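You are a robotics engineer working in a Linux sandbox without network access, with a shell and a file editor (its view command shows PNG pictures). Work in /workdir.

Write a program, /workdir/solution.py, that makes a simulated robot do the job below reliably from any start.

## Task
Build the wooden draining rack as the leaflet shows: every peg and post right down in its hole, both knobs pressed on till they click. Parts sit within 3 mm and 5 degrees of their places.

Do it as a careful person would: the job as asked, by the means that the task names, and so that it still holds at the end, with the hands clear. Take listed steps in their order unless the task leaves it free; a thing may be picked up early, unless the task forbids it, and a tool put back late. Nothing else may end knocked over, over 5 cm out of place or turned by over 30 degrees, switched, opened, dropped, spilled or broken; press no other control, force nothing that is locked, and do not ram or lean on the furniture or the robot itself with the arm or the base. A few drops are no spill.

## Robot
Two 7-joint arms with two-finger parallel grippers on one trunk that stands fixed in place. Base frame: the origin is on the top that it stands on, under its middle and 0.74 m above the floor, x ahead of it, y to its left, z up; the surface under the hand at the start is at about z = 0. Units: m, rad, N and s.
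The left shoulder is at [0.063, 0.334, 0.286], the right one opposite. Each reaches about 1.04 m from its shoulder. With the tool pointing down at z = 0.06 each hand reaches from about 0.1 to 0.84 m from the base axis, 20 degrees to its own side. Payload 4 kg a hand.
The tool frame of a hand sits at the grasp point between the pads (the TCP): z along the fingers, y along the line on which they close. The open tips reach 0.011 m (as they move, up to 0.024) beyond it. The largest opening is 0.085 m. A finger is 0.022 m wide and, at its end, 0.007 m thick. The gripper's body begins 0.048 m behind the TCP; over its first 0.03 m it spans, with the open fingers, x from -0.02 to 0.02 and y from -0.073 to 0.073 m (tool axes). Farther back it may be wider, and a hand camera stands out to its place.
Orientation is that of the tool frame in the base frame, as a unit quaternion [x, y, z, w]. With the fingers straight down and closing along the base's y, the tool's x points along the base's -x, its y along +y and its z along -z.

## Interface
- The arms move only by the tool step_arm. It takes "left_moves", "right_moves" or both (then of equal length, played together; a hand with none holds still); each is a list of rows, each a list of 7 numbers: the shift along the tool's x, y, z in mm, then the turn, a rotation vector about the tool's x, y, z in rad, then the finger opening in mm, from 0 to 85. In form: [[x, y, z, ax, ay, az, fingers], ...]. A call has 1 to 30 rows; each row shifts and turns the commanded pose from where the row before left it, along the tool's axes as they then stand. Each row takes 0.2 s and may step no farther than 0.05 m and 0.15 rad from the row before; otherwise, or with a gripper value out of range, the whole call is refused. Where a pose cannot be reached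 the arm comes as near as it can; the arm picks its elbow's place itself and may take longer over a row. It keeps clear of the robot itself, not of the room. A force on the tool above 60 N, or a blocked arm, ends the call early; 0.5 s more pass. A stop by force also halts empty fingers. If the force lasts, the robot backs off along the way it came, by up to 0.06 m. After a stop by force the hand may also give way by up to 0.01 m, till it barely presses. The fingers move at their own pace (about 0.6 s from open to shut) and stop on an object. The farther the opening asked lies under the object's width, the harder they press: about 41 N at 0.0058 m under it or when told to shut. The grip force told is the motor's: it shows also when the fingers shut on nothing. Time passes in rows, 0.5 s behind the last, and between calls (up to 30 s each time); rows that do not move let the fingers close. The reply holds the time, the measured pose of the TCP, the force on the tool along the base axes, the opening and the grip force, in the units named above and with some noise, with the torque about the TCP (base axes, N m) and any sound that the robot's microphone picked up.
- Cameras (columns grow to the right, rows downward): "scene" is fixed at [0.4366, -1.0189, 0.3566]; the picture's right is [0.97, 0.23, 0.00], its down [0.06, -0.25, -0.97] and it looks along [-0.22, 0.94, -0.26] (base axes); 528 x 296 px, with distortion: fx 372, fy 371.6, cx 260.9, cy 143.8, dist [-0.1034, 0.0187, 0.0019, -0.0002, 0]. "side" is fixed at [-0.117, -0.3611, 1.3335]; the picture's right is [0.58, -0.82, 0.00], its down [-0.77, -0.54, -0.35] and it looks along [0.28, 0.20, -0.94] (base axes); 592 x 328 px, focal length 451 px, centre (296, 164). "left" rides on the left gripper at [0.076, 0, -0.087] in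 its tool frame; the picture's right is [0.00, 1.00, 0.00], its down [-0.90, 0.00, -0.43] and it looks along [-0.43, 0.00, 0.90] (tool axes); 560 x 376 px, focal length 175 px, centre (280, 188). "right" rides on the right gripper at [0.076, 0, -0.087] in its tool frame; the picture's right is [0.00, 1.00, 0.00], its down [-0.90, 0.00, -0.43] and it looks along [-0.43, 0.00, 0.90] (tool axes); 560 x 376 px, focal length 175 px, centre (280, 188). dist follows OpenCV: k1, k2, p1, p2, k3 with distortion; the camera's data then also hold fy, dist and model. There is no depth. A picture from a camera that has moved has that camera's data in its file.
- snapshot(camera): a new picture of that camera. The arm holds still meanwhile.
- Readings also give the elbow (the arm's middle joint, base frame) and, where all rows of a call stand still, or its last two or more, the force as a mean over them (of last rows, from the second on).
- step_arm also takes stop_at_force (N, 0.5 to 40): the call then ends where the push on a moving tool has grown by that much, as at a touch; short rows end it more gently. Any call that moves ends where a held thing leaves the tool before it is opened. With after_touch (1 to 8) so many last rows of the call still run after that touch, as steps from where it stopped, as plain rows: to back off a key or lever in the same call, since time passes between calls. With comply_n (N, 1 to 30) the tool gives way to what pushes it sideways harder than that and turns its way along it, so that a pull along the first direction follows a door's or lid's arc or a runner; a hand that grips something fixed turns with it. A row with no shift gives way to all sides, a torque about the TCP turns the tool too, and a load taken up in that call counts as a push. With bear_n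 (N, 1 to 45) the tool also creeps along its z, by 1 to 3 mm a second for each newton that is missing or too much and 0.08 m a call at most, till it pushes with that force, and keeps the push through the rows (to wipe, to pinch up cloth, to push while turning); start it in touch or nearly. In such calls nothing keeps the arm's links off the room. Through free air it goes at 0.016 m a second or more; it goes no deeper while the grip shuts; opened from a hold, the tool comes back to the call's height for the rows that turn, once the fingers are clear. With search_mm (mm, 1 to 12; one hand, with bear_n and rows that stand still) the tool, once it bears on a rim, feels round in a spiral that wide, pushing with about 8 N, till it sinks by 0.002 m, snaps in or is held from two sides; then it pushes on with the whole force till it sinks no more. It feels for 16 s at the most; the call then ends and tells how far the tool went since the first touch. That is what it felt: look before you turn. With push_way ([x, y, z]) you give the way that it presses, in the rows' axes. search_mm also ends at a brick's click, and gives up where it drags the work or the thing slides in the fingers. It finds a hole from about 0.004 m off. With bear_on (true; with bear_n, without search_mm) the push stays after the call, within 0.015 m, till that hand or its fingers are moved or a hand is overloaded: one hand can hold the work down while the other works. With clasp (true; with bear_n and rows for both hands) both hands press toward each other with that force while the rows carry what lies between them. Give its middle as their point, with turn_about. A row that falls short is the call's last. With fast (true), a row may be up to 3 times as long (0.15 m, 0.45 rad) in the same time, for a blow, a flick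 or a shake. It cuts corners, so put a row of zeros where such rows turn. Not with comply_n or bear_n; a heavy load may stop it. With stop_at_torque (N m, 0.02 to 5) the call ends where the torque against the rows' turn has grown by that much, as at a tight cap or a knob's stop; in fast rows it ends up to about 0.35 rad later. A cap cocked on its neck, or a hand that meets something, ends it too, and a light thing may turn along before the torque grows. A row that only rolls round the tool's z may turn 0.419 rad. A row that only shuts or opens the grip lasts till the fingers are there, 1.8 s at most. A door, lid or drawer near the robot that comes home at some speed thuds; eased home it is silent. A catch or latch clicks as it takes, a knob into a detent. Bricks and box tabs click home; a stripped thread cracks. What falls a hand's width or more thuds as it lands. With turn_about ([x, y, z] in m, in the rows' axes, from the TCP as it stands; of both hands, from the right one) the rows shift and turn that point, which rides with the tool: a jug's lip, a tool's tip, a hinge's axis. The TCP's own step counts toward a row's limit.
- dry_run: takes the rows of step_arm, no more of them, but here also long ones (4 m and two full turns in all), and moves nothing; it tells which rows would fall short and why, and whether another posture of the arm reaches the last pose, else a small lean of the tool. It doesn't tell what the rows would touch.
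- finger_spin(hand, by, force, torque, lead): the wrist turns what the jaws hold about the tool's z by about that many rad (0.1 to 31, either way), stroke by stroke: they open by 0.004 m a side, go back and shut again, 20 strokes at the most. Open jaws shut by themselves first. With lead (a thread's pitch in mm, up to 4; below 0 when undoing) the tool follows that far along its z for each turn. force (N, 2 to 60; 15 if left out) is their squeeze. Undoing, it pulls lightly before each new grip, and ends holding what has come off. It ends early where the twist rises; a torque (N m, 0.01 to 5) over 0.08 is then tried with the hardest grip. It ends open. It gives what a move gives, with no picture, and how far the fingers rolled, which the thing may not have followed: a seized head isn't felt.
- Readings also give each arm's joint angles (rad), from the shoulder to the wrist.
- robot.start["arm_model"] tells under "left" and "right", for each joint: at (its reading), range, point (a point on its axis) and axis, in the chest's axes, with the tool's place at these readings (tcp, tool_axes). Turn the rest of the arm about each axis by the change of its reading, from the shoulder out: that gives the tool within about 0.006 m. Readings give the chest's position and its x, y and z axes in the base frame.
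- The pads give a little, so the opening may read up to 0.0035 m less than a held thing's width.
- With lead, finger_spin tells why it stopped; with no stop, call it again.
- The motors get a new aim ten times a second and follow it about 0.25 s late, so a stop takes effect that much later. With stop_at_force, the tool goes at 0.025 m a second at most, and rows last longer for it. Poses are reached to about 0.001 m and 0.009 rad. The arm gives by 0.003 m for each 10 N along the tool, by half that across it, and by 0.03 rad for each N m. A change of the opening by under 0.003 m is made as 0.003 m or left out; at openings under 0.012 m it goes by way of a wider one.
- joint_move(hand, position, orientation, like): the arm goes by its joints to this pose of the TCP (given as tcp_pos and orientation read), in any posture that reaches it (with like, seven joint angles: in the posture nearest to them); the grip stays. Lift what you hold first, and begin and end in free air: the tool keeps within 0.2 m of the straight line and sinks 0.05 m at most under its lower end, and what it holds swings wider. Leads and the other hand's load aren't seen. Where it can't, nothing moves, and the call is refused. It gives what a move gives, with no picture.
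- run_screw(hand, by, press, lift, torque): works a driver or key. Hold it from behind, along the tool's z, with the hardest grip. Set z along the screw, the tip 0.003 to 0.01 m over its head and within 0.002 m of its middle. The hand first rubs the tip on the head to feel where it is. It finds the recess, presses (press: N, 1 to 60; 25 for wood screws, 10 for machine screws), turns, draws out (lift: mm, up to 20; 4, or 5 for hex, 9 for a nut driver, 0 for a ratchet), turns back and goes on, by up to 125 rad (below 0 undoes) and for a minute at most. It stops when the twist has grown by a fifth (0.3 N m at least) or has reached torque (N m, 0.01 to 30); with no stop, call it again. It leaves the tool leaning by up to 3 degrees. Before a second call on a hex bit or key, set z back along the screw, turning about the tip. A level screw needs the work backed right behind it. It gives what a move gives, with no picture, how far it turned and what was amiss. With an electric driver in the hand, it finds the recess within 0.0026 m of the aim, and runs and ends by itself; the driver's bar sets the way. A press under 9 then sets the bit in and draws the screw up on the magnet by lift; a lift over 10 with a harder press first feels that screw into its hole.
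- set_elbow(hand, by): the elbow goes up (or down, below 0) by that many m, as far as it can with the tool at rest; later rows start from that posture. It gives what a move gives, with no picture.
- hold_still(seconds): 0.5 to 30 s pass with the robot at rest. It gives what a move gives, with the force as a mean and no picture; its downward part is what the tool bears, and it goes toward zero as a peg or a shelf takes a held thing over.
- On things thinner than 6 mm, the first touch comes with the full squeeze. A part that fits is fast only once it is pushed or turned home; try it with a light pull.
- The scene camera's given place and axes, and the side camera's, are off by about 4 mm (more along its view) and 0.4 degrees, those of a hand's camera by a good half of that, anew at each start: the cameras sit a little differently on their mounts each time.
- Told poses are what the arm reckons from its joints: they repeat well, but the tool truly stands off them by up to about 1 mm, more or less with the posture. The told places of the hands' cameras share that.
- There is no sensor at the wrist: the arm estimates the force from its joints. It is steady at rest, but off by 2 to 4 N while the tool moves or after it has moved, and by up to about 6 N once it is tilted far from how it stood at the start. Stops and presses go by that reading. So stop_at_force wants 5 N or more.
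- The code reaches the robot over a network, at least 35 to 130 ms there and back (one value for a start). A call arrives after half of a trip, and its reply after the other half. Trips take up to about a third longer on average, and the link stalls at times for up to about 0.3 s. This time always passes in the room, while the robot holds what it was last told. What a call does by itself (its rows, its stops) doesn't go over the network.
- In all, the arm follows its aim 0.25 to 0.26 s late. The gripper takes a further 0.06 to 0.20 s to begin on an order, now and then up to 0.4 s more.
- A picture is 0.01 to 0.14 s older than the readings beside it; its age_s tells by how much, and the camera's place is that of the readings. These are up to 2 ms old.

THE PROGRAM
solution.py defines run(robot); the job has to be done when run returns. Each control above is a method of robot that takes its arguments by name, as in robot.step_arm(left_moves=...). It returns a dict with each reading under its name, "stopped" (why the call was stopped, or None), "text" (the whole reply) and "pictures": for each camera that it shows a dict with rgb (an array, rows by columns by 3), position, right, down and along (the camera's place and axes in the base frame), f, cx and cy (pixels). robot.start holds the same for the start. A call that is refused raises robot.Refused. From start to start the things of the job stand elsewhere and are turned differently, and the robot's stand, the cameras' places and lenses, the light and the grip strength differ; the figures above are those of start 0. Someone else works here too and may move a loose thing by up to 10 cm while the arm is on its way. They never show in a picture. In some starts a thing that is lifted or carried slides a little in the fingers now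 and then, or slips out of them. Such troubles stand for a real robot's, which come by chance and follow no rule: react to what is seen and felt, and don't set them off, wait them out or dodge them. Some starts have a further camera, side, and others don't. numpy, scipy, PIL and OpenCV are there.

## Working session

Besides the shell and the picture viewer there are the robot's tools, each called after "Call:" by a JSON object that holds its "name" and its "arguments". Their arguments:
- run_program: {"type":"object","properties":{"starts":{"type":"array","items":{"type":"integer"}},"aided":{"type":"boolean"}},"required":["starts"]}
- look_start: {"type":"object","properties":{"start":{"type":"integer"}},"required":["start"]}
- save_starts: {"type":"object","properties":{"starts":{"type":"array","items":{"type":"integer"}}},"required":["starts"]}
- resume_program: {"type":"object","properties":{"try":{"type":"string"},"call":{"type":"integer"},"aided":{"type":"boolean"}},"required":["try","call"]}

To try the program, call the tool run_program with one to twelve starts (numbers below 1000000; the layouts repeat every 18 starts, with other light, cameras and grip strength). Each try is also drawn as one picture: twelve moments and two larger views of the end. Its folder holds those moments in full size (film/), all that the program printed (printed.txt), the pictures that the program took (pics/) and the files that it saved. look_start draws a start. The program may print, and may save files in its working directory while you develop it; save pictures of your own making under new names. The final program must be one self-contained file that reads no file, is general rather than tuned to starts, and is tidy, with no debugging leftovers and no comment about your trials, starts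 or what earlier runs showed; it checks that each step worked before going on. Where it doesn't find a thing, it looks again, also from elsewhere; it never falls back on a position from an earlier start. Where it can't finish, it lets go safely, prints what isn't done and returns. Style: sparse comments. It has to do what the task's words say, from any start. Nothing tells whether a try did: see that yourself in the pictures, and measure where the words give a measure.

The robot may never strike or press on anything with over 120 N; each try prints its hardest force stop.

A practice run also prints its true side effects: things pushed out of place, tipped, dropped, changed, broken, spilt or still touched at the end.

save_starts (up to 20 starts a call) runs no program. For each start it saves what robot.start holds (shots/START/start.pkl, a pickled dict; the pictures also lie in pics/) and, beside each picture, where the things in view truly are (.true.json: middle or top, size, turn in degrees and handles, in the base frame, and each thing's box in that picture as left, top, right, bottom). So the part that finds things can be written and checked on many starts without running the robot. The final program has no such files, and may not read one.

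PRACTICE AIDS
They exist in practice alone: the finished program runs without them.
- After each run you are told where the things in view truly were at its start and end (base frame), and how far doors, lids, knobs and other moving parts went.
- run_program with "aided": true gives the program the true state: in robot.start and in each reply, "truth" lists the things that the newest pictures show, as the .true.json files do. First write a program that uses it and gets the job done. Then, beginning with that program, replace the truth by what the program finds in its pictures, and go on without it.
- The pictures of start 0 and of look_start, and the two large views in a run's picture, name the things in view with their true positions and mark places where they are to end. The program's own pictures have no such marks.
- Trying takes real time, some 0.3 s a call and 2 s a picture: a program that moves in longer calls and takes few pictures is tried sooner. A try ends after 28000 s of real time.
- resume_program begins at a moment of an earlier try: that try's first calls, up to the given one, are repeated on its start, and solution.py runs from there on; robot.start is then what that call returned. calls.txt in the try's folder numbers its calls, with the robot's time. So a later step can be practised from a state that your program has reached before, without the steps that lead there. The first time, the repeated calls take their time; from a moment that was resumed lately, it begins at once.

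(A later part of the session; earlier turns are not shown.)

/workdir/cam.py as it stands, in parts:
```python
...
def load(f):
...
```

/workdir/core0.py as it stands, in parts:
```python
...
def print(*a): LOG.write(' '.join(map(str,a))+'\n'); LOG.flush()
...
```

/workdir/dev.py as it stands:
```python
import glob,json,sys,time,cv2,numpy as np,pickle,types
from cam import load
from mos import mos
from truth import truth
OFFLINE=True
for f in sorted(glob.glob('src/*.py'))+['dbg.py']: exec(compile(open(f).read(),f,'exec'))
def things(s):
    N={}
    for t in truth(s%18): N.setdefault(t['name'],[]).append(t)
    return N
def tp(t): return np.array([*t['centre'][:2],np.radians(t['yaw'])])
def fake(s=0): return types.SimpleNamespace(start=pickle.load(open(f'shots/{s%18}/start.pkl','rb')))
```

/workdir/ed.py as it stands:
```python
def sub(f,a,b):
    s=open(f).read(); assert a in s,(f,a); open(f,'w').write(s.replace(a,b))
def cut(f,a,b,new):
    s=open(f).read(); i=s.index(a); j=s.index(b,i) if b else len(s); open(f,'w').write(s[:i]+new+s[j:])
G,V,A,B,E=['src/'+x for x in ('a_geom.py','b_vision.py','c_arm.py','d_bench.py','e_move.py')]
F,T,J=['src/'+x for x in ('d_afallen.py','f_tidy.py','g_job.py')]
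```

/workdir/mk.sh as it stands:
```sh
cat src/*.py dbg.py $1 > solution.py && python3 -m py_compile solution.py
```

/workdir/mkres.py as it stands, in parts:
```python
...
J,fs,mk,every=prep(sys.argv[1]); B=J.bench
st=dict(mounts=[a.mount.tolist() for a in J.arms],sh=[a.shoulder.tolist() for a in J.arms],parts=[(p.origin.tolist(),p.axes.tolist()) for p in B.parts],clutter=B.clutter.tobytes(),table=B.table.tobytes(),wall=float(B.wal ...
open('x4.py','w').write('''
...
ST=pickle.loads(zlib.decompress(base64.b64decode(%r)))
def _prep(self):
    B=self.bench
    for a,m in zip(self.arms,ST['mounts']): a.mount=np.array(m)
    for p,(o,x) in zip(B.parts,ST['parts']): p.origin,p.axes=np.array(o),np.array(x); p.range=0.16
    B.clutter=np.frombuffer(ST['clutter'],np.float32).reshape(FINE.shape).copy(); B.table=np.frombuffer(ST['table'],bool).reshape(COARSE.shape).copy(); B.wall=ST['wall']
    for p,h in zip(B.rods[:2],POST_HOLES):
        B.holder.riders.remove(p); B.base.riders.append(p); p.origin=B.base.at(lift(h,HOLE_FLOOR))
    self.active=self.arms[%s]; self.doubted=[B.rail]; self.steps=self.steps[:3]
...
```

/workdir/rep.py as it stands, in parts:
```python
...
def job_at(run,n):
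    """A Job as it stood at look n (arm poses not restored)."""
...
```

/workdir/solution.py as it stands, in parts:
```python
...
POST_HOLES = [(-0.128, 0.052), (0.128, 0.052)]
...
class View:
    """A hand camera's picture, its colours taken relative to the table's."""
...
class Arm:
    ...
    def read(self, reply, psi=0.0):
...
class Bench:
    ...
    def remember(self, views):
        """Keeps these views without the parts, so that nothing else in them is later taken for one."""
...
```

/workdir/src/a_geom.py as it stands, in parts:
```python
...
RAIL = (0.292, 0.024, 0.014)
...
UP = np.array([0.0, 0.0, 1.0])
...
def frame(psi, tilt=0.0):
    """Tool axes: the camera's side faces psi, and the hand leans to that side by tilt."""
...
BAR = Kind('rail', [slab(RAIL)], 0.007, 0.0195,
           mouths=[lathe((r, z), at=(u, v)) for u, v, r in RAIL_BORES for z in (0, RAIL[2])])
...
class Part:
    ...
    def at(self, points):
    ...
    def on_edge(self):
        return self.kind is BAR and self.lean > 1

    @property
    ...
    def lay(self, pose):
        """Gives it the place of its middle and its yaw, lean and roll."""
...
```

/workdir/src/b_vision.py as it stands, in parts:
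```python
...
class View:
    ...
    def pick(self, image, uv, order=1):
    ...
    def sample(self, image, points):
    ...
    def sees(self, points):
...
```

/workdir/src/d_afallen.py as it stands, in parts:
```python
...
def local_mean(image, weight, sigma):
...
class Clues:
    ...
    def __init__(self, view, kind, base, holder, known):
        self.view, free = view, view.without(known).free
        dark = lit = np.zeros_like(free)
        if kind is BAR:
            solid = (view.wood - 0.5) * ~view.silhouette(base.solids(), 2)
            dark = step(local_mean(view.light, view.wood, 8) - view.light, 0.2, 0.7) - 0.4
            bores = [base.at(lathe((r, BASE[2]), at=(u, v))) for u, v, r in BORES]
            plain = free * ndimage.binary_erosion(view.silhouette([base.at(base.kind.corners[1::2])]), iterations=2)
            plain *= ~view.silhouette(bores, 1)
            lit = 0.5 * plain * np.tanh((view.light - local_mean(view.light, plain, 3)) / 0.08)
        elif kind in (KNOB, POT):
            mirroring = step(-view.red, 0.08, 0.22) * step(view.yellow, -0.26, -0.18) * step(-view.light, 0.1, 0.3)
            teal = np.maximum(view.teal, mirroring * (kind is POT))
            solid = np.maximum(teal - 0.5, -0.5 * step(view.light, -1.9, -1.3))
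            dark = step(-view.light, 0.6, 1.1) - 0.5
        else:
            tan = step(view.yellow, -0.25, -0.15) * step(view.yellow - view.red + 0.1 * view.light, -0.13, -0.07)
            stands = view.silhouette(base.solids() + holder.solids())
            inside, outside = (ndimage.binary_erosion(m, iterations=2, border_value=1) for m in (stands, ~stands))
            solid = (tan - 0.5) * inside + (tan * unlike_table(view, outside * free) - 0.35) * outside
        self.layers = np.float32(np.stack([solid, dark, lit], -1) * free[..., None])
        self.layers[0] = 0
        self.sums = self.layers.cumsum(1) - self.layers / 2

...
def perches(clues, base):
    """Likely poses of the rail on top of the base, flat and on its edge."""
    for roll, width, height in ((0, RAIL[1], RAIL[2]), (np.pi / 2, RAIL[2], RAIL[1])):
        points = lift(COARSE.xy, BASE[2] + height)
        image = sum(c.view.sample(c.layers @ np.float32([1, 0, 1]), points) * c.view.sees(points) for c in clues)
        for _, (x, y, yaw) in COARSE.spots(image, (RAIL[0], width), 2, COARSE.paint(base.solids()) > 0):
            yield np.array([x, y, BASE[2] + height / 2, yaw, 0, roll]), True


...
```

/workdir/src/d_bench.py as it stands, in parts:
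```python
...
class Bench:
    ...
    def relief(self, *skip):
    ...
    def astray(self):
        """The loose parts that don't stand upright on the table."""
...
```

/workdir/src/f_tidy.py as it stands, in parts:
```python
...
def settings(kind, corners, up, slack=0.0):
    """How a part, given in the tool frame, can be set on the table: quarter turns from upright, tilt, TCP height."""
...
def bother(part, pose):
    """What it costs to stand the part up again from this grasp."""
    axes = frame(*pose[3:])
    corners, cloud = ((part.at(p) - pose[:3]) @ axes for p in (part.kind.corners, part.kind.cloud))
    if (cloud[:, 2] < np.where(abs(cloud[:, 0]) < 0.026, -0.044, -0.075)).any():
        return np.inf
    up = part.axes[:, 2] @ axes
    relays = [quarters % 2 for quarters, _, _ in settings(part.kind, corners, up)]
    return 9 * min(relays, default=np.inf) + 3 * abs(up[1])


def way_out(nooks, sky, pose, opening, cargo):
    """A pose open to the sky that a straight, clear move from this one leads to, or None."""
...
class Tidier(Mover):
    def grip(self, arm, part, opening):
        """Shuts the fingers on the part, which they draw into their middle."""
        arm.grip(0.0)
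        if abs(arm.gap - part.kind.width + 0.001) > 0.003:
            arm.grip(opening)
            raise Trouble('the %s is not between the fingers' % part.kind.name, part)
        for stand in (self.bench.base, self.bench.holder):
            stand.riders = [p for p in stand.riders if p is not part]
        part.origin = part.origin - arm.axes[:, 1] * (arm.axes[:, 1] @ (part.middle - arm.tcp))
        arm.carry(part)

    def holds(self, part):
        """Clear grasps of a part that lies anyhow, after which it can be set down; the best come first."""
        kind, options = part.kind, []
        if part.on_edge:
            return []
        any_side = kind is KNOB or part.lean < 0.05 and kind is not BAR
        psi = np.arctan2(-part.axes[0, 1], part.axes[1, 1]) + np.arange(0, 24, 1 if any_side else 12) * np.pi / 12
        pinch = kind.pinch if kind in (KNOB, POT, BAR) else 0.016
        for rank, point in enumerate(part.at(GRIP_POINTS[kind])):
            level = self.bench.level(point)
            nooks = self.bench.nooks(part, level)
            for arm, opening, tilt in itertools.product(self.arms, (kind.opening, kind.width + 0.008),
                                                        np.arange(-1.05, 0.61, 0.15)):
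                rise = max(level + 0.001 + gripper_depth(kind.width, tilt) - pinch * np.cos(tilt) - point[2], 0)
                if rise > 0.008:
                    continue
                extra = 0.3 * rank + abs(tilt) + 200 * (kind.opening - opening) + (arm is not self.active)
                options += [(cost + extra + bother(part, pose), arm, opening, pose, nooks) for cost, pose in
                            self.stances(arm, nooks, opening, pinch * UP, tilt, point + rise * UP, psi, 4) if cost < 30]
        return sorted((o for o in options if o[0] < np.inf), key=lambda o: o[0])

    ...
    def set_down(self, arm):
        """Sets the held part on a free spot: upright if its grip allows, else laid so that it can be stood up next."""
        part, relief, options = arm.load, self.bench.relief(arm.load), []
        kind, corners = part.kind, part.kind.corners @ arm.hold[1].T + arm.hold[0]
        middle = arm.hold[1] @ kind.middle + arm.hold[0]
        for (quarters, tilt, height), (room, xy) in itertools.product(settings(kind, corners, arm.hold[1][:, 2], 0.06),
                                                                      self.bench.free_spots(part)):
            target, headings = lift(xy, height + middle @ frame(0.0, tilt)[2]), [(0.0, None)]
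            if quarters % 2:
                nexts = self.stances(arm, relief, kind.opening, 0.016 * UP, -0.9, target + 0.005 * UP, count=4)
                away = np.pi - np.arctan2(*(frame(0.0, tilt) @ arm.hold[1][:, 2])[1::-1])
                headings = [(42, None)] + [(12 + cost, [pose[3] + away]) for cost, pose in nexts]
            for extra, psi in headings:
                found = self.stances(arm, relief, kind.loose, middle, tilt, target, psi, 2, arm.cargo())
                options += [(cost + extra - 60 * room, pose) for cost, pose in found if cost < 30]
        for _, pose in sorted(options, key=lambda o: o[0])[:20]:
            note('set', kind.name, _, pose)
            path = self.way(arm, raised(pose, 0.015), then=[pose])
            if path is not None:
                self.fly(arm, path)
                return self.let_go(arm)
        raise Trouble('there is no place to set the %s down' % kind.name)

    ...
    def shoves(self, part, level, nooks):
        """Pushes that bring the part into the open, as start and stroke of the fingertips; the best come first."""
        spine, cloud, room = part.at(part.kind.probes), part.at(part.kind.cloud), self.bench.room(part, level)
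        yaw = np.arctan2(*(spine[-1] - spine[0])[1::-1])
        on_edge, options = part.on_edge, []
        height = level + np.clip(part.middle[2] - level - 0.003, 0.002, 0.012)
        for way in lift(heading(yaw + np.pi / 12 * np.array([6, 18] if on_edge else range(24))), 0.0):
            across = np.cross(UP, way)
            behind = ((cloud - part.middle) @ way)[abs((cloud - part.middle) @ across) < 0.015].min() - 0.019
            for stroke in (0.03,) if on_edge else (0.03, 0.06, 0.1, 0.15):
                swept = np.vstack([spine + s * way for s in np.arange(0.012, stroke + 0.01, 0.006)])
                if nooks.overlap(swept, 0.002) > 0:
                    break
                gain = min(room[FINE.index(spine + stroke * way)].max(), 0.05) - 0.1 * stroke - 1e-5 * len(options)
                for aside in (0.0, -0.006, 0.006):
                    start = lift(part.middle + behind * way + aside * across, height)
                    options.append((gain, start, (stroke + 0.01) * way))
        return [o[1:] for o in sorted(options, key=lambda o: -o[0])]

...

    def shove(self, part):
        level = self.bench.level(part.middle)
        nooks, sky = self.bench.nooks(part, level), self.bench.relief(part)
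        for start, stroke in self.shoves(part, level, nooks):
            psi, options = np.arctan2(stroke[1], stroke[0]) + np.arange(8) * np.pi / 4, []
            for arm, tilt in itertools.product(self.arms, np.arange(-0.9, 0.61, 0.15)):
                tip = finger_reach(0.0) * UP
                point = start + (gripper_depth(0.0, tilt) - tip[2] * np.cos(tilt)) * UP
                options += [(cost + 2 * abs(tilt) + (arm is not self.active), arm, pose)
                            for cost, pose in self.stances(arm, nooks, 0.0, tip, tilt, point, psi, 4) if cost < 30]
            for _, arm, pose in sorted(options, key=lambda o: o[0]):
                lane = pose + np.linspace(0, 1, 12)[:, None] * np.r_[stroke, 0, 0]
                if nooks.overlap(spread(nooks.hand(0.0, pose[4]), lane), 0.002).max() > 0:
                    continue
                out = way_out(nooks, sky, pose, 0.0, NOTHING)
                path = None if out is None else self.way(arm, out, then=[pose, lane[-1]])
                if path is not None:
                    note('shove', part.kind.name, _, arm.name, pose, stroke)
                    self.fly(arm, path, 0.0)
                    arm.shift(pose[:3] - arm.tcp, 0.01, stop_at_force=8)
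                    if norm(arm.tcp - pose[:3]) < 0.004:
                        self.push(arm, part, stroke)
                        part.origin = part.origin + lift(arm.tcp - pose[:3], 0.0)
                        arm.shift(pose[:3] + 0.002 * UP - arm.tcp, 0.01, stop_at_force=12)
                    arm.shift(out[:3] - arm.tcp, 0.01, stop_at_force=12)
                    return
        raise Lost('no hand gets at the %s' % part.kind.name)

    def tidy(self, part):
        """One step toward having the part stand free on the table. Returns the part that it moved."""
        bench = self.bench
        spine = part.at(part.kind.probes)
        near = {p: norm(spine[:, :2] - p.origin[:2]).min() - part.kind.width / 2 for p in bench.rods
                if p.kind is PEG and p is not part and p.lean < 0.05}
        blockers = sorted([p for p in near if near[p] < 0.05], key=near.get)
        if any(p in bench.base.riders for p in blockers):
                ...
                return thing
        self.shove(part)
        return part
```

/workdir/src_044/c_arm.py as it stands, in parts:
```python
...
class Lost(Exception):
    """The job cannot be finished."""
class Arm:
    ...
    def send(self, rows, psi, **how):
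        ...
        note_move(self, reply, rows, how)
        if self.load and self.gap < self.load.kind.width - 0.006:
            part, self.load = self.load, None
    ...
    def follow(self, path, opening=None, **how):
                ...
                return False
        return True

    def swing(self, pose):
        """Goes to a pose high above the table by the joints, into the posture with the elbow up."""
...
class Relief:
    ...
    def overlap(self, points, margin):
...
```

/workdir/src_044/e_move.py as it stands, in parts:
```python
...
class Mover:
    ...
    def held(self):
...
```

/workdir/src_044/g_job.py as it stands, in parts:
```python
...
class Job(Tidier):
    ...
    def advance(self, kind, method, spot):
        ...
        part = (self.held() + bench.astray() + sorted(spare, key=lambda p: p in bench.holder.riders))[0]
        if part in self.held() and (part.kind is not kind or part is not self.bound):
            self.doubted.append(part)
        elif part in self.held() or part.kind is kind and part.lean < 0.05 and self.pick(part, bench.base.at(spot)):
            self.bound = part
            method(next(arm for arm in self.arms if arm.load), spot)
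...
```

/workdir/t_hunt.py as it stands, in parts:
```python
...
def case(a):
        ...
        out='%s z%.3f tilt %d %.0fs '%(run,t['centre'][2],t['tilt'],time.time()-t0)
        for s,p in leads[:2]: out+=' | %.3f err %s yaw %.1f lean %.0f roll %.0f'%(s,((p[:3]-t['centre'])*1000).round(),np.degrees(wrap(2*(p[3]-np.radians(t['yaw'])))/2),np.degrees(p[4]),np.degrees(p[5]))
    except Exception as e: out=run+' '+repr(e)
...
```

View /workdir/viz/a.png

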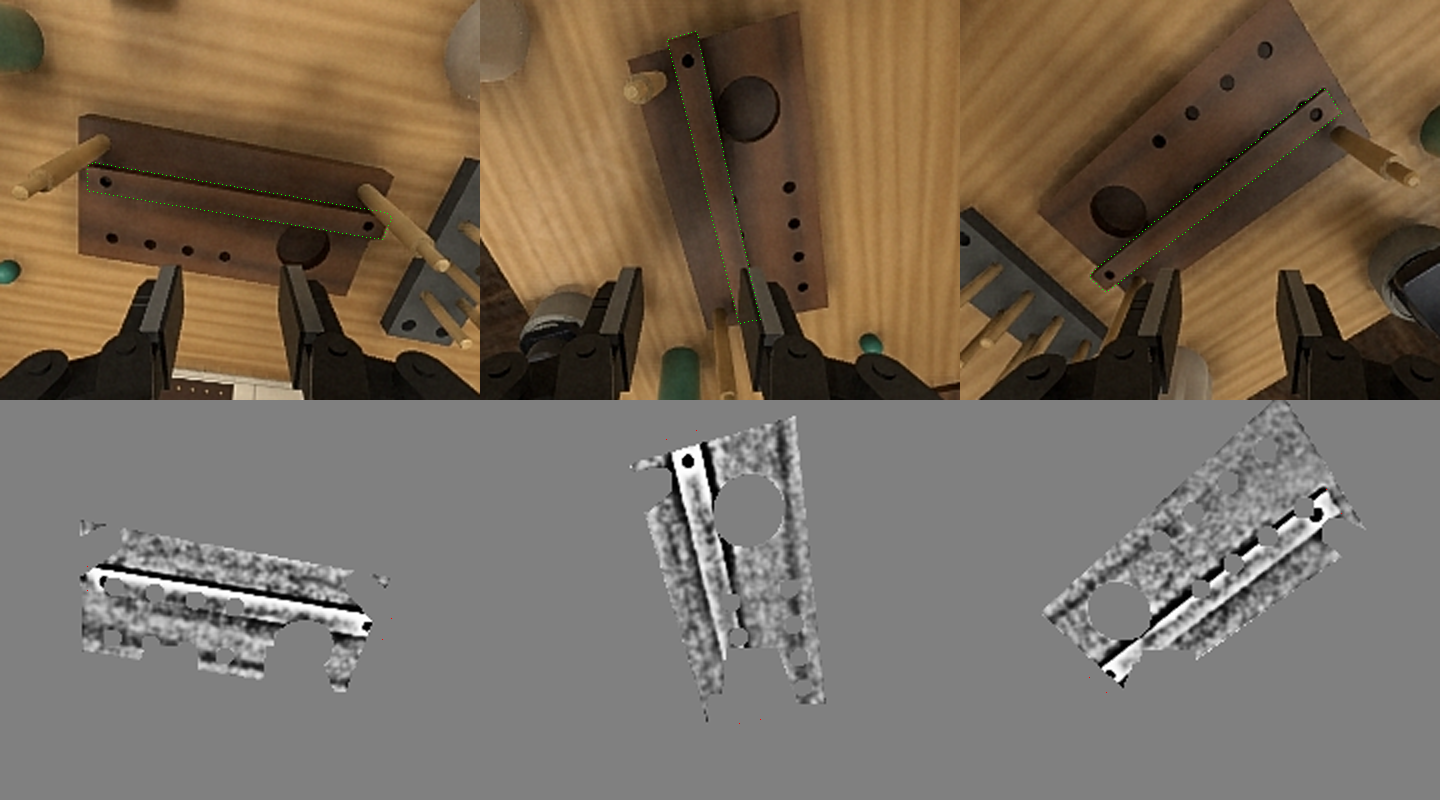

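```bash
cd /workdir && cat > /tmp/e.py <<'E'
from ed import *
sub(F,"""        image = sum(c.view.sample(c.layers @ np.float32([1, 0, 1]), points) * c.view.sees(points) for c in clues)
""","""        image = sum(c.view.sample(np.maximum(c.layers[..., 0], 0) + c.layers[..., 2], points) * c.view.sees(points)
                    for c in clues)
""")
E
PYTHONPATH=. python3 /tmp/e.py && cat >> t_hunt.py <<'E'
E
sed -i 's/for s,p in leads\[:2\]:/for s,p in leads[:1]+[l for l in leads[1:] if abs(l[1][2]-0.04)<0.004 and l[1][4]==0][:1]:/' t_hunt.py && PYTHONPATH=.:$PYTHONPATH python3 t_hunt.py
```

```text
017_10 z0.007 tilt 0 8s  | 0.416 err [0. 1. 0.] yaw -0.0 lean 0 roll 0 | 0.014 err [-242.   32.   30.] yaw 59.9 lean 0 roll 0
017_12 z0.037 tilt 0 7s  | 0.164 err [0. 1. 0.] yaw -0.5 lean 0 roll 0 | 0.037 err [ 2. 52.  0.] yaw -0.1 lean 0 roll 0
017_6 z0.007 tilt 0 5s  | 0.481 err [-1.  1.  0.] yaw 0.2 lean 0 roll 0 | 0.027 err [-91.  51.  30.] yaw 8.4 lean 0 roll 0
017_7 z0.033 tilt 166 5s  | 0.229 err [-2. -1. -4.] yaw -0.2 lean 9 roll 0 | 0.033 err [-45. -51.   4.] yaw -6.1 lean 0 roll 0
017_8 z0.012 tilt 90 6s  | 0.264 err [-0.  0.  0.] yaw 0.3 lean 0 roll 90 | 0.031 err [-209.  152.   30.] yaw 55.6 lean 0 roll 90
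017_9 z0.007 tilt 0 7s  | 0.399 err [ 0. -1.  0.] yaw -0.3 lean 0 roll 0 | 0.027 err [-97.  38.  35.] yaw 17.8 lean 0 roll 90
018_20 z0.007 tilt 0 7s  | 0.431 err [0. 0. 0.] yaw -0.2 lean 0 roll 0 | 0.032 err [-93.  59.  30.] yaw -10.8 lean 0 roll 0
021_19 z0.007 tilt 0 6s  | 0.477 err [3. 2. 0.] yaw -0.4 lean 0 roll 0 | 0.042 err [ 270. -100.   30.] yaw 6.8 lean 0 roll 0
021_19 z0.007 tilt 0 6s  | 0.507 err [2. 5. 0.] yaw -0.5 lean 0 roll 0 | 0.032 err [ 225. -109.   30.] yaw -13.4 lean 0 roll 0
021_19 z0.042 tilt 90 7s  | 0.186 err [ 3. -1. -0.] yaw 0.1 lean 0 roll 90 | 0.107 err [  4. -55.  -0.] yaw 0.1 lean 0 roll 90
024_422 z0.007 tilt 0 6s  | 0.475 err [ 1. -3.  0.] yaw -0.4 lean 0 roll 0 | 0.030 err [-203.  189.   35.] yaw 46.5 lean 0 roll 90
024_423 z0.007 tilt 0 6s  | 0.468 err [-1. -1.  0.] yaw 0.6 lean 0 roll 0 | 0.031 err [-76.  48.  30.] yaw -5.2 lean 0 roll 0
027_452 z0.007 tilt 0 8s  | 0.479 err [ 2. -2.  0.] yaw -0.2 lean 0 roll 0 | 0.039 err [-87.  51.  30.] yaw -6.9 lean 0 roll 0
027_452 z0.007 tilt 0 6s  | 0.533 err [3. 0. 0.] yaw 0.4 lean 0 roll 0 | 0.035 err [-161.    3.   30.] yaw -12.4 lean 0 roll 0
027_452 z0.007 tilt 0 5s  | 0.523 err [3. 0. 0.] yaw -0.0 lean 0 roll 0 | 0.023 err [-155. -107.   30.] yaw -12.7 lean 0 roll 0
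027_452 z0.007 tilt 0 5s  | 0.499 err [ 2. -2.  0.] yaw 0.0 lean 0 roll 0 | 0.021 err [-244. -363.   35.] yaw 8.0 lean 0 roll 90
027_454 z0.007 tilt 0 6s  | 0.431 err [-1.  1.  0.] yaw 0.1 lean 0 roll 0 | 0.079 err [-11. -87.  30.] yaw -3.3 lean 0 roll 0
027_459 z0.007 tilt 0 6s  | 0.480 err [-1.  0. -0.] yaw -0.5 lean 0 roll 0 | 0.025 err [-110.   39.   35.] yaw 29.7 lean 0 roll 90
027_466 z0.007 tilt 0 6s  | 0.487 err [ 1. -0.  0.] yaw -0.5 lean 0 roll 0 | 0.045 err [-98.  17.  30.] yaw -7.9 lean 0 roll 0
028_479 z0.007 tilt 0 7s  | 0.517 err [-0.  0. -0.] yaw -0.4 lean 0 roll 0 | 0.029 err [-172.  173.   35.] yaw 35.4 lean 0 roll 90
047_2034 z0.007 tilt 180 5s  | 0.464 err [-1. -0. -0.] yaw -0.2 lean 0 roll 0 | 0.028 err [-111.  -16.   30.] yaw -4.8 lean 0 roll 0
047_2035 z0.007 tilt 0 5s  | 0.511 err [-1. -2.  0.] yaw -0.2 lean 0 roll 0 | 0.020 err [217. -22.  35.] yaw 8.7 lean 0 roll 90
047_2035 z0.007 tilt 0 5s  | 0.518 err [-1.  0.  0.] yaw 0.3 lean 0 roll 0 | 0.042 err [224. -23.  30.] yaw 2.4 lean 0 roll 0
047_2036 z0.007 tilt 0 6s  | 0.542 err [ 1. -3.  0.] yaw 0.1 lean 0 roll 0 | 0.002 err [-94.  31.  30.] yaw -8.8 lean 0 roll 0
047_2037 z0.007 tilt 0 7s  | 0.470 err [3. 1. 0.] yaw -0.1 lean 0 roll 0 | 0.042 err [-137.   29.   30.] yaw -4.2 lean 0 roll 0
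047_2037 z0.007 tilt 0 7s  | 0.534 err [1. 2. 0.] yaw -0.8 lean 0 roll 0 | 0.032 err [-133.  157.   30.] yaw -0.1 lean 0 roll 0
047_2037 z0.007 tilt 0 5s  | 0.467 err [-56. -54.   0.] yaw -0.9 lean 0 roll 0 | 0.035 err [-172. -367.   35.] yaw 25.9 lean 0 roll 90
047_2037 z0.007 tilt 0 6s  | 0.471 err [2. 0. 0.] yaw 0.1 lean 0 roll 0 | 0.017 err [-180. -359.   30.] yaw 28.8 lean 0 roll 0
047_2038 z0.007 tilt 0 5s  | 0.435 err [ 1. -1.  0.] yaw -0.2 lean 0 roll 0 | 0.027 err [-103.   49.   30.] yaw 8.1 lean 0 roll 0
047_2039 z0.007 tilt 0 6s  | 0.485 err [ 0. -1.  0.] yaw -0.1 lean 0 roll 0 | 0.029 err [-130.   47.   30.] yaw 0.5 lean 0 roll 0
047_2040 z0.007 tilt 0 6s  | 0.473 err [ 1. -0.  0.] yaw -0.3 lean 0 roll 0 | 0.043 err [-216.  -28.   30.] yaw -70.2 lean 0 roll 0
047_2040 z0.007 tilt 0 5s  | 0.467 err [1. 0. 0.] yaw -0.7 lean 0 roll 0 | 0.030 err [-215.  -18.   30.] yaw -69.9 lean 0 roll 0
047_2041 z0.007 tilt 0 6s  | 0.469 err [-1.  1.  0.] yaw 0.4 lean 0 roll 0 | 0.013 err [-231.   48.   30.] yaw 87.1 lean 0 roll 0
047_2042 z0.007 tilt 0 4s  | 0.509 err [-0. -1.  0.] yaw -0.6 lean 0 roll 0 | 0.033 err [-236.   77.   35.] yaw 50.5 lean 0 roll 90
047_2042 z0.042 tilt 90 7s  | 0.165 err [-1.  2. -0.] yaw -0.3 lean 0 roll 90 | 0.039 err [-9. 57. -0.] yaw -0.1 lean 0 roll 90
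047_2043 z0.007 tilt 0 6s  | 0.479 err [ 0. -1.  0.] yaw -0.1 lean 0 roll 0 | 0.019 err [-118.   55.   30.] yaw 23.8 lean 0 roll 0
047_2044 z0.007 tilt 0 3s  | 0.451 err [2. 0. 0.] yaw 0.5 lean 0 roll 0 | 0.036 err [-201.   40.   30.] yaw 59.5 lean 0 roll 0
047_2045 z0.042 tilt 90 3s  | 0.146 err [ 0.  1. -0.] yaw 0.7 lean 0 roll 90 | -0.002 err [ 15. -58.  -5.] yaw 2.4 lean 0 roll 0
```

```bash
cd /workdir && cat > /tmp/e.py <<'E'
from ed import *
sub(F,"""            lit = 0.5 * plain * np.tanh((view.light - local_mean(view.light, plain, 3)) / 0.08)
""","""            lit = plain * (0.5 * np.tanh((view.light - local_mean(view.light, plain, 3)) / 0.08) - 0.02)
""")
sub(J,"""        if part in self.held() and (part.kind is not kind or part is not self.bound):
            self.doubted.append(part)
        elif part in self.held() or part.kind is kind and part.lean < 0.05 and self.pick(part, bench.base.at(spot)):
""","""        ready = part.kind is kind and part.lean < 0.05 and not (kind is BAR and part in bench.astray())
        if part in self.held() and (part.kind is not kind or part is not self.bound):
            self.doubted.append(part)
        elif part in self.held() or ready and self.pick(part, bench.base.at(spot)):
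""")
E
PYTHONPATH=. python3 /tmp/e.py && grep -n hold_still runs/047_start2042/calls.txt runs/047_start2045/calls.txt; PYTHONPATH=.:$PYTHONPATH python3 mkres.py 047_2042 0 && sh mk.sh x4.py; grep -B2 "^DROP" runs/047_start2042/log.txt runs/047_start2045/log.txt | cut -c1-120
```

```text
runs/047_start2042/calls.txt:206:206 341.9 s hold_still
runs/047_start2045/calls.txt:130:130 235.4 s hold_still
[]
cal left [-0.704  2.773 -0.124 -1.811 -4.342 -2.141] [ 0.253 -0.07  -0.716]
cal right [-0.205 -0.409  0.35   1.945 -2.65  -0.753] [ 0.253 -0.07  -0.709]
[]
runs/047_start2042/log.txt-      r t337 11 [395.8 -83.1 224.7] 1.940 -0.295 F2,-1,-1 e679/5 g24.1 foot [398.0 -88.5 195.
runs/047_start2042/log.txt-      r t338 5 [302.7 -33.1 225.2] 2.345 -0.285 F2,0,-1 e681/9 g36.0 foot [307.0 -37.5 195.9]
runs/047_start2042/log.txt:DROP rail 14 17 [0.307 -0.038 0.196]
--
runs/047_start2045/log.txt-      l t230 10 [406.9 -70.5 225.9] -1.343 -0.304 F1,0,1 e662/7 g23.9 foot [405.5 -65.1 196.5
runs/047_start2045/log.txt-      l t232 5 [334.1 16.6 225.3] -0.998 -0.295 F-0,1,1 e699/2 g35.9 foot [330.8 21.5 195.9] 
runs/047_start2045/log.txt:DROP rail 13 16 [0.331 0.021 0.196]
```

Call:
{"name": "resume_program", "arguments": {"try": "047_start2042", "call": 206, "aided": true}}

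```text
start 2042: the program ran to its end; ended at 384 s after 24 calls; force stops 0; side effects: none; picture: runs/048_start2042/film.png
truly, at the start (base frame, m): rack base middle [0.253, -0.07, 0.015], turned -41.0 degrees; plate peg middle [0.221, 0.131, 0.056], turned -65.0 degrees; plate peg middle [0.202, 0.172, 0.056], turned -65.0 degrees; plate peg middle [0.262, 0.15, 0.056], turned -65.0 degrees; plate peg middle [0.243, 0.191, 0.056], turned -65.0 degrees; plate peg middle [0.303, 0.169, 0.056], turned -65.0 degrees; plate peg middle [0.284, 0.21, 0.056], turned -65.0 degrees; plate peg middle [0.344, 0.188, 0.056], turned -65.0 degrees; plate peg middle [0.325, 0.229, 0.056], turned -65.0 degrees; rail post middle [0.384, 0.207, 0.089], turned -65.0 degrees; rail post middle [0.365, 0.247, 0.089], turned -65.0 degrees; cloth rail middle [0.473, -0.236, 0.007], turned 87.0 degrees; cutlery pot middle [0.377, -0.285, 0.048], turned 72.0 degrees; rail knob middle [0.306, -0.289, 0.013], turned -45.0 degrees; rail knob middle [0.386, -0.397, 0.013], turned 158.0 degrees; rack leaflet middle [0.623, -0.116, 0.133], turned -89.0 degrees
truly, at the end (base frame, m): rack base middle [0.253, -0.07, 0.015], turned -41.0 degrees; plate peg middle [0.221, 0.131, 0.056], turned -65.0 degrees; plate peg middle [0.202, 0.172, 0.056], turned -65.0 degrees; plate peg middle [0.262, 0.15, 0.056], turned -65.0 degrees; plate peg middle [0.243, 0.191, 0.056], turned -65.0 degrees; plate peg middle [0.303, 0.169, 0.056], turned -65.0 degrees; plate peg middle [0.284, 0.21, 0.056], turned -65.0 degrees; plate peg middle [0.344, 0.188, 0.056], turned -65.0 degrees; plate peg middle [0.325, 0.229, 0.056], turned -65.0 degrees; rail post middle [0.19,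 0.053, 0.091], turned 84.0 degrees; rail post middle [0.384, -0.114, 0.091], turned -125.0 degrees; cloth rail middle [0.323, -0.097, 0.042], turned 98.0 degrees; cutlery pot middle [0.377, -0.285, 0.048], turned 72.0 degrees; rail knob middle [0.306, -0.289, 0.013], turned -45.0 degrees; rail knob middle [0.386, -0.397, 0.013], turned 158.0 degrees; base seal middle [0.288, -0.58, 0.023], turned -90.0 degrees
truly, parts that move: white pizza box right lid wing turns from 90 (shut) to 0 (open) degrees: 0 at the start, 0 to 0 on the way, 0 at the end
Not done (no hand gets at the rail). Still to do: rail, the last check.
```

```bash
cd /workdir && cat > /tmp/e.py <<'E'
from ed import *
sub(G,"""        return self.kind is BAR and self.lean > 1
""","""        return bool(self.kind is BAR and abs(self.axes[2, 1]) > abs(self.axes[2, 2]))

    @property
    def width(self):
        return RAIL[2] if self.on_edge else self.kind.width

    @property
    def up(self):
        \"\"\"The axis that points up when it is set down; a rail on its edge is set down so.\"\"\"
        return self.axes[:, 1 if self.on_edge else 2]
""")
sub(A,"self.gap < self.load.kind.width - 0.006","self.gap < self.load.width - 0.006")
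sub(T,"    up = part.axes[:, 2] @ axes\n","    up = part.up @ axes\n")
sub(T,"if abs(arm.gap - part.kind.width + 0.001) > 0.003:","if abs(arm.gap - part.width + 0.001) > 0.003:")
sub(T,"""        if part.on_edge:
            return []
""","")
sub(T,"""        psi = np.arctan2(-part.axes[0, 1], part.axes[1, 1]) + np.arange(0, 24, 1 if any_side else 12) * np.pi / 12
""","""        across = part.axes[:, 2 if part.on_edge else 1]
        psi = np.arctan2(-across[0], across[1]) + np.arange(0, 24, 1 if any_side else 12) * np.pi / 12
""")
sub(T,"itertools.product(self.arms, (kind.opening, kind.width + 0.008),\n","itertools.product(self.arms, (kind.opening, part.width + 0.008),\n")
sub(T,"""        middle = arm.hold[1] @ kind.middle + arm.hold[0]
        for (quarters, tilt, height), (room, xy) in itertools.product(settings(kind, corners, arm.hold[1][:, 2], 0.06),
""","""        middle, up = arm.hold[1] @ kind.middle + arm.hold[0], part.up @ arm.axes
        for (quarters, tilt, height), (room, xy) in itertools.product(settings(kind, corners, up, 0.06),
""")
sub(T,"(frame(0.0, tilt) @ arm.hold[1][:, 2])[1::-1]","(frame(0.0, tilt) @ up)[1::-1]")
sub(T,"""    def shove(self, part):
""","""    def shove(self, part):
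        \"\"\"Pushes the part toward the open, and tells whether a hand got at it.\"\"\"
""")
sub(T,"""                    return
        raise Lost('no hand gets at the %s' % part.kind.name)
""","""                    return True
        return False
""")
sub(T,"""        bench = self.bench
        spine = part.at(part.kind.probes)
        near""","""        if part.on_edge and part.top < RAIL[1] + 0.004 and self.shove(part):
            return part
        bench, spine = self.bench, part.at(part.kind.probes)
        near""")
sub(T,"""        self.shove(part)
        return part
""","""        if not self.shove(part):
            raise Lost('no hand gets at the %s' % part.kind.name)
        return part
""")
sub(T,"""        on_edge, options = part.on_edge, []
""","""        options = []
""")
sub(T,"np.array([6, 18] if on_edge else range(24))","np.array([6, 18] if part.on_edge else range(24))")
sub(T,"for stroke in (0.03,) if on_edge else","for stroke in (0.03,) if part.on_edge else")
E
PYTHONPATH=. python3 /tmp/e.py && sh mk.sh x4.py
```

```text
(no output)
```

Call:
{"name": "resume_program", "arguments": {"try": "047_start2042", "call": 206, "aided": true}}

```text
start 2042: the program ran to its end; ended at 382 s after 23 calls; force stops 0; side effects: none; picture: runs/049_start2042/film.png
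truly, at the start (base frame, m): rack base middle [0.253, -0.07, 0.015], turned -41.0 degrees; plate peg middle [0.221, 0.131, 0.056], turned -65.0 degrees; plate peg middle [0.202, 0.172, 0.056], turned -65.0 degrees; plate peg middle [0.262, 0.15, 0.056], turned -65.0 degrees; plate peg middle [0.243, 0.191, 0.056], turned -65.0 degrees; plate peg middle [0.303, 0.169, 0.056], turned -65.0 degrees; plate peg middle [0.284, 0.21, 0.056], turned -65.0 degrees; plate peg middle [0.344, 0.188, 0.056], turned -65.0 degrees; plate peg middle [0.325, 0.229, 0.056], turned -65.0 degrees; rail post middle [0.384, 0.207, 0.089], turned -65.0 degrees; rail post middle [0.365, 0.247, 0.089], turned -65.0 degrees; cloth rail middle [0.473, -0.236, 0.007], turned 87.0 degrees; cutlery pot middle [0.377, -0.285, 0.048], turned 72.0 degrees; rail knob middle [0.306, -0.289, 0.013], turned -45.0 degrees; rail knob middle [0.386, -0.397, 0.013], turned 158.0 degrees; rack leaflet middle [0.623, -0.116, 0.133], turned -89.0 degrees
truly, at the end (base frame, m): rack base middle [0.253, -0.07, 0.015], turned -41.0 degrees; plate peg middle [0.221, 0.131, 0.056], turned -65.0 degrees; plate peg middle [0.202, 0.172, 0.056], turned -65.0 degrees; plate peg middle [0.262, 0.15, 0.056], turned -65.0 degrees; plate peg middle [0.243, 0.191, 0.056], turned -65.0 degrees; plate peg middle [0.303, 0.169, 0.056], turned -65.0 degrees; plate peg middle [0.284, 0.21, 0.056], turned -65.0 degrees; plate peg middle [0.344, 0.188, 0.056], turned -65.0 degrees; plate peg middle [0.325, 0.229, 0.056], turned -65.0 degrees; rail post middle [0.19, 0.053, 0.091], turned 84.0 degrees; rail post middle [0.384, -0.114, 0.091], turned -125.0 degrees; cloth rail middle [0.323, -0.097, 0.042], turned 98.0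 degrees; cutlery pot middle [0.377, -0.285, 0.048], turned 72.0 degrees; rail knob middle [0.306, -0.289, 0.013], turned -45.0 degrees; rail knob middle [0.386, -0.397, 0.013], turned 158.0 degrees; base seal middle [0.288, -0.58, 0.023], turned -90.0 degrees
Not done (no hand gets at the rail). Still to do: rail, the last check.
```

```bash
cd /workdir && grep -v "^      \|look#\|   stayed\|   shows" runs/049_start2042/log.txt | cut -c1-200; cat > /tmp/t4.py <<'E'
from rep import *
for run,n,pose in (('047_2042',59,[0.323,-0.097,0.042,np.radians(98),0,np.pi/2]),('047_2045',40,[0.359,-0.041,0.042,np.radians(-73),0,np.pi/2]),('021_19',130,[0.345,-0.045,0.042,np.radians(-89),0,np.pi/2]),('017_12',31,[0.225,0.121,0.037,np.radians(-92),0,0])):
    J,S=job_at(run,n); B=J.bench; B.rail.lay(np.array(pose)); p=B.rail
    H=J.holds(p); sky=B.relief(p)
    print(run,len(H),p.on_edge)
    ok=0
    for c,arm,op,po,nooks in H[:80]:
        out=way_out(nooks,sky,po,op,(p.at(p.kind.probes)-po[:3])@frame(*po[3:]))
        ok+=out is not None
    print(' ok',ok,[(round(h[0],1),h[2],h[3]) for h in H[:3]])
    print(' spine overlap',[(m,B.nooks(p,0.03).overlap(p.at(p.kind.probes)+0.012*UP,m)) for m in (0.002,0.004)])
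E
PYTHONPATH=.:$PYTHONPATH python3 /tmp/t4.py
```

```text
   dry right 5 every row is in reach
   dry right 5 every row is in reach
   dry right 5 every row is in reach
   hunt rail 3 ((0.272 [0.370 -0.471 0.007] [-0.016 0.000]) (0.186 [0.389 -0.453 0.057] [3.222 0.356]) (0.092 [0.322 -0.094 0.042] [1.719 0.000]))
   dry right 7 every row is in reach
   dry right 8 every row is in reach
   dry right 3 every row is in reach
   hunt rail 6 ((0.231 [0.384 -0.490 0.007] [-0.213 0.000]) (0.098 [0.323 -0.461 0.012] [0.009 0.000]) (0.038 [0.424 -0.470 0.074] [3.071 0.447]))
   dry right 7 every row is in reach
047_2042 197 True
 ok 80 [(np.float64(1.5), np.float64(0.041999999999999996), array([ 0.322, -0.089,  0.06 ,  1.71 ,  0.45 ])), (np.float64(1.6), np.float64(0.041999999999999996), array([ 0.315, -0.038,  0.062, -1.431,  0.   ])), (np.float64(1.7), np.float64(0.041999999999999996), array([ 0.315, -0.038,  0.062,  1.71 ,  0.   ]))]
 spine overlap [(0.002, np.float64(-1.054)), (0.004, np.float64(-1.054))]
047_2045 205 True
 ok 80 [(np.float64(1.4), np.float64(0.041999999999999996), array([0.341, 0.016, 0.062, 1.868, 0.   ])), (np.float64(1.5), np.float64(0.041999999999999996), array([0.341, 0.019, 0.061, 1.868, 0.15 ])), (np.float64(2.0), np.float64(0.041999999999999996), array([0.34 , 0.022, 0.061, 1.868, 0.3  ]))]
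 spine overlap [(0.002, np.float64(-1.054)), (0.004, np.float64(-1.054))]
021_19 140 True
 ok 80 [(np.float64(1.1), np.float64(0.041999999999999996), array([ 0.345, -0.045,  0.061, -1.553,  0.   ])), (np.float64(1.2), np.float64(0.041999999999999996), array([ 0.345, -0.048,  0.061, -1.553,  0.15 ])), (np.float64(1.4), np.float64(0.041999999999999996), array([ 0.345, -0.051,  0.061, -1.553,  0.3  ]))]
 spine overlap [(0.002, np.float64(-1.054)), (0.004, np.float64(-1.054))]
017_12 102 False
 ok 80 [(np.float64(1.2), np.float64(0.041999999999999996), array([ 0.225,  0.118,  0.056,  1.536, -0.15 ])), (np.float64(1.4), np.float64(0.041999999999999996), array([0.225, 0.121, 0.056, 1.536, 0.   ])), (np.float64(1.5), np.float64(0.041999999999999996), array([ 0.225,  0.118,  0.056, -1.606,  0.15 ]))]
 spine overlap [(0.002, np.float64(-1.049)), (0.004, np.float64(-1.049))]
```

```bash
cd /workdir && python3 - <<'E'
s=open('mkres.py').read()
s=s.replace("wall=float(B.wall))","wall=float(B.wall),first=[({k:(np.asarray(x).tolist() if k!='rgb' else cv2.imencode('.png',x)[1].tobytes()) for k,x in load(f).items() if k in ('rgb','position','right','down','along','f','cx','cy')},v.arm.mount.tolist()) for f,v in zip(fs,every)])")
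s=s.replace("    for p,h in zip(B.rods[:2],POST_HOLES):","    B.remember([View(dict(c,rgb=cv2.imdecode(np.frombuffer(c['rgb'],np.uint8),1)),0.085,np.array(m)) for c,m in ST['first']])\n    for p,h in zip(B.rods[:2],POST_HOLES):")
open('mkres.py','w').write(s)
E
PYTHONPATH=.:$PYTHONPATH python3 mkres.py 047_2042 0 && sh mk.sh x4.py; ls -la solution.py
```

```text
[]
cal left [-0.704  2.773 -0.124 -1.811 -4.342 -2.141] [ 0.253 -0.07  -0.716]
cal right [-0.205 -0.409  0.35   1.945 -2.65  -0.753] [ 0.253 -0.07  -0.709]
[]
-rw-r--r-- 1 agent agent 3593925 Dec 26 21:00 solution.py
```

Call:
{"name": "resume_program", "arguments": {"try": "047_start2042", "call": 206, "aided": true}}

```text
start 2042: the program ran to its end; ended at 567 s after 127 calls; force stops 0; side effects: none; picture: runs/050_start2042/film.png
truly, at the start (base frame, m): rack base middle [0.253, -0.07, 0.015], turned -41.0 degrees; plate peg middle [0.221, 0.131, 0.056], turned -65.0 degrees; plate peg middle [0.202, 0.172, 0.056], turned -65.0 degrees; plate peg middle [0.262, 0.15, 0.056], turned -65.0 degrees; plate peg middle [0.243, 0.191, 0.056], turned -65.0 degrees; plate peg middle [0.303, 0.169, 0.056], turned -65.0 degrees; plate peg middle [0.284, 0.21, 0.056], turned -65.0 degrees; plate peg middle [0.344, 0.188, 0.056], turned -65.0 degrees; plate peg middle [0.325, 0.229, 0.056], turned -65.0 degrees; rail post middle [0.384, 0.207, 0.089], turned -65.0 degrees; rail post middle [0.365, 0.247, 0.089], turned -65.0 degrees; cloth rail middle [0.473, -0.236, 0.007], turned 87.0 degrees; cutlery pot middle [0.377, -0.285, 0.048], turned 72.0 degrees; rail knob middle [0.306, -0.289, 0.013], turned -45.0 degrees; rail knob middle [0.386, -0.397, 0.013], turned 158.0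 degrees; rack leaflet middle [0.623, -0.116, 0.133], turned -89.0 degrees
truly, at the end (base frame, m): rack base middle [0.253, -0.07, 0.015], turned -41.0 degrees; plate peg middle [0.221, 0.131, 0.056], turned -65.0 degrees; plate peg middle [0.202, 0.172, 0.056], turned -65.0 degrees; plate peg middle [0.262, 0.15, 0.056], turned -65.0 degrees; plate peg middle [0.243, 0.191, 0.056], turned -65.0 degrees; plate peg middle [0.303, 0.169, 0.056], turned -65.0 degrees; plate peg middle [0.284, 0.21, 0.056], turned -65.0 degrees; plate peg middle [0.344, 0.188, 0.056], turned -65.0 degrees; plate peg middle [0.325, 0.229, 0.056], turned -65.0 degrees; rail post middle [0.19, 0.053, 0.091], turned 84.0 degrees; rail post middle [0.384, -0.114, 0.091], turned -125.0 degrees; cloth rail middle [0.288, -0.03, 0.152], turned 139.0 degrees; cutlery pot middle [0.377, -0.285, 0.048], turned 72.0 degrees; rail knob middle [0.306, -0.289, 0.013], turned -45.0 degrees; rail knob middle [0.386, -0.397, 0.013], turned 158.0 degrees; base seal middle [0.288, -0.58, 0.023], turned -90.0 degrees
```

```bash
cd /workdir && grep -v "^      \|look#\|   stayed\|   shows\|dry" runs/050_start2042/log.txt | cut -c1-200; PYTHONPATH=.:$PYTHONPATH python3 mkres.py 047_2045 1 && sh mk.sh x4.py
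```

```text
   hunt rail 3 ((0.086 [0.320 -0.093 0.042] [1.725 0.000]) (0.055 [0.330 -0.160 0.042] [1.743 0.000]) (0.009 [0.309 -0.044 0.037] [1.682 0.000]))
   hunt rail 6 ((0.125 [0.322 -0.095 0.042] [1.711 0.000]) (0.016 [0.107 0.014 0.152] [3.446 1.064]) (0.014 [0.314 -0.040 0.042] [1.717 0.000]))
take rail 0.548 right 0.042 [0.321 -0.086 0.060 1.711 0.450] [0.321 -0.086 0.084 1.711 0.450]
set rail -5.041 [0.414 0.014 0.030 1.857 0.450]
   hunt rail 3 ((0.317 [0.416 0.006 0.012] [5.0 0.0]) (0.062 [0.401 0.054 0.015] [1.883 0.000]) (0.052 [0.438 -0.070 0.007] [1.841 0.000]))
   hunt rail 6 ((0.324 [0.416 0.004 0.012] [1.856 0.000]) (0.230 [0.432 -0.049 0.012] [1.848 0.000]) (0.133 [0.395 0.072 0.012] [5.0 0.0]))
shove rail 0.191 right [0.441 0.011 0.033 2.641 0.000] [-0.038 -0.011 0.000]
   hunt rail 3 ((0.490 [0.395 -0.003 0.007] [5.0 0.0]) (0.297 [0.381 0.047 0.007] [5.0 0.0]) (0.294 [0.407 -0.047 0.012] [1.838 0.000]))
   hunt rail 6 ((0.474 [0.395 -0.002 0.007] [1.846 0.000]) (0.325 [0.407 -0.047 0.007] [5.0 0.0]) (0.248 [0.381 0.046 0.015] [5.0 0.0]))
plan rail 1.395 right 0.042 [0.393 0.004 0.029 1.846 -0.300] [0.283 -0.027 0.174 2.430 -0.300]
   sight rail [0.1 0.4 5.0] 0.698
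   sight rail [-0.316 0.562 1.662] 0.663
   sight base [-0.448 0.761 0.544] 0.994
   sight base [0.330 -0.056 0.538] 0.990
   rail [0.869 0.932 -0.545] 0.763
   lowered 0 [0.395 1.096 -0.490]
RESULT rail [1.158 1.827 -0.381]
   sight base [-0.217 -0.076 0.268] 0.995
   askew [0.649 0.864] 0.704
[]
cal left [-0.212  2.36   2.708 -0.571 -0.797  0.251] [ 0.275  0.01  -0.923]
cal right [ 1.091  1.707 -3.804  0.06  -1.689 -0.473] [ 0.273  0.01  -0.912]
[]
```

Call:
{"name": "resume_program", "arguments": {"try": "047_start2045", "call": 130, "aided": true}}

```text
start 2045: the program ran to its end; ended at 520 s after 144 calls; force stops 0; side effects: none; picture: runs/051_start2045/film.png
truly, at the start (base frame, m): rack base middle [0.274, 0.01, 0.015], turned -53.0 degrees; plate peg middle [0.274, 0.295, 0.056], turned -113.0 degrees; plate peg middle [0.292, 0.336, 0.056], turned -113.0 degrees; plate peg middle [0.316, 0.277, 0.056], turned -113.0 degrees; plate peg middle [0.333, 0.319, 0.056], turned -113.0 degrees; plate peg middle [0.357, 0.26, 0.056], turned -113.0 degrees; plate peg middle [0.375, 0.301, 0.056], turned -113.0 degrees; plate peg middle [0.399, 0.242, 0.056], turned -113.0 degrees; plate peg middle [0.416, 0.284, 0.056], turned -113.0 degrees; rail post middle [0.44, 0.225, 0.089], turned -113.0 degrees; rail post middle [0.458, 0.267, 0.089], turned -113.0 degrees; cloth rail middle [0.467, -0.122, 0.007], turned -92.0 degrees; cutlery pot middle [0.298, -0.301, 0.048], turned -13.0 degrees; rail knob middle [0.292, -0.204, 0.013], turned -59.0 degrees; rail knob middle [0.08, -0.166, 0.013], turned 91.0 degrees; rack leaflet middle [0.617, 0.017, 0.133], turned -86.0 degrees
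truly, at the end (base frame, m): rack base middle [0.274, 0.009, 0.015], turned -53.0 degrees; plate peg middle [0.274, 0.295, 0.056], turned -113.0 degrees; plate peg middle [0.292, 0.336, 0.056], turned -113.0 degrees; plate peg middle [0.316, 0.277, 0.056], turned -113.0 degrees; plate peg middle [0.333, 0.319, 0.056], turned -113.0 degrees; plate peg middle [0.357, 0.26, 0.056], turned -113.0 degrees; plate peg middle [0.375, 0.301, 0.056], turned -113.0 degrees; plate peg middle [0.399, 0.242, 0.056], turned -113.0 degrees; plate peg middle [0.416, 0.284, 0.056], turned -113.0 degrees; rail post middle [0.238, 0.143, 0.091], turned -36.0 degrees; rail post middle [0.393, -0.061, 0.091], turned -155.0 degrees; cloth rail middle [0.316, 0.042, 0.152], turned 127.0 degrees; cutlery pot middle [0.298, -0.301, 0.048], turned -13.0 degrees; rail knob middle [0.292, -0.204, 0.013], turned -59.0 degrees; rail knob middle [0.08, -0.166, 0.013], turned 91.0 degrees; white pizza box lid flap middle [0.308, 0.715, 0.002], turned to 0.0 degrees (shut 90.0, open 0.0)
truly, parts that move: white pizza box lid flap turns from 90 (shut) to 0 (open) degrees: 0 at the start, 0 to 0 on the way, 0 at the end
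```

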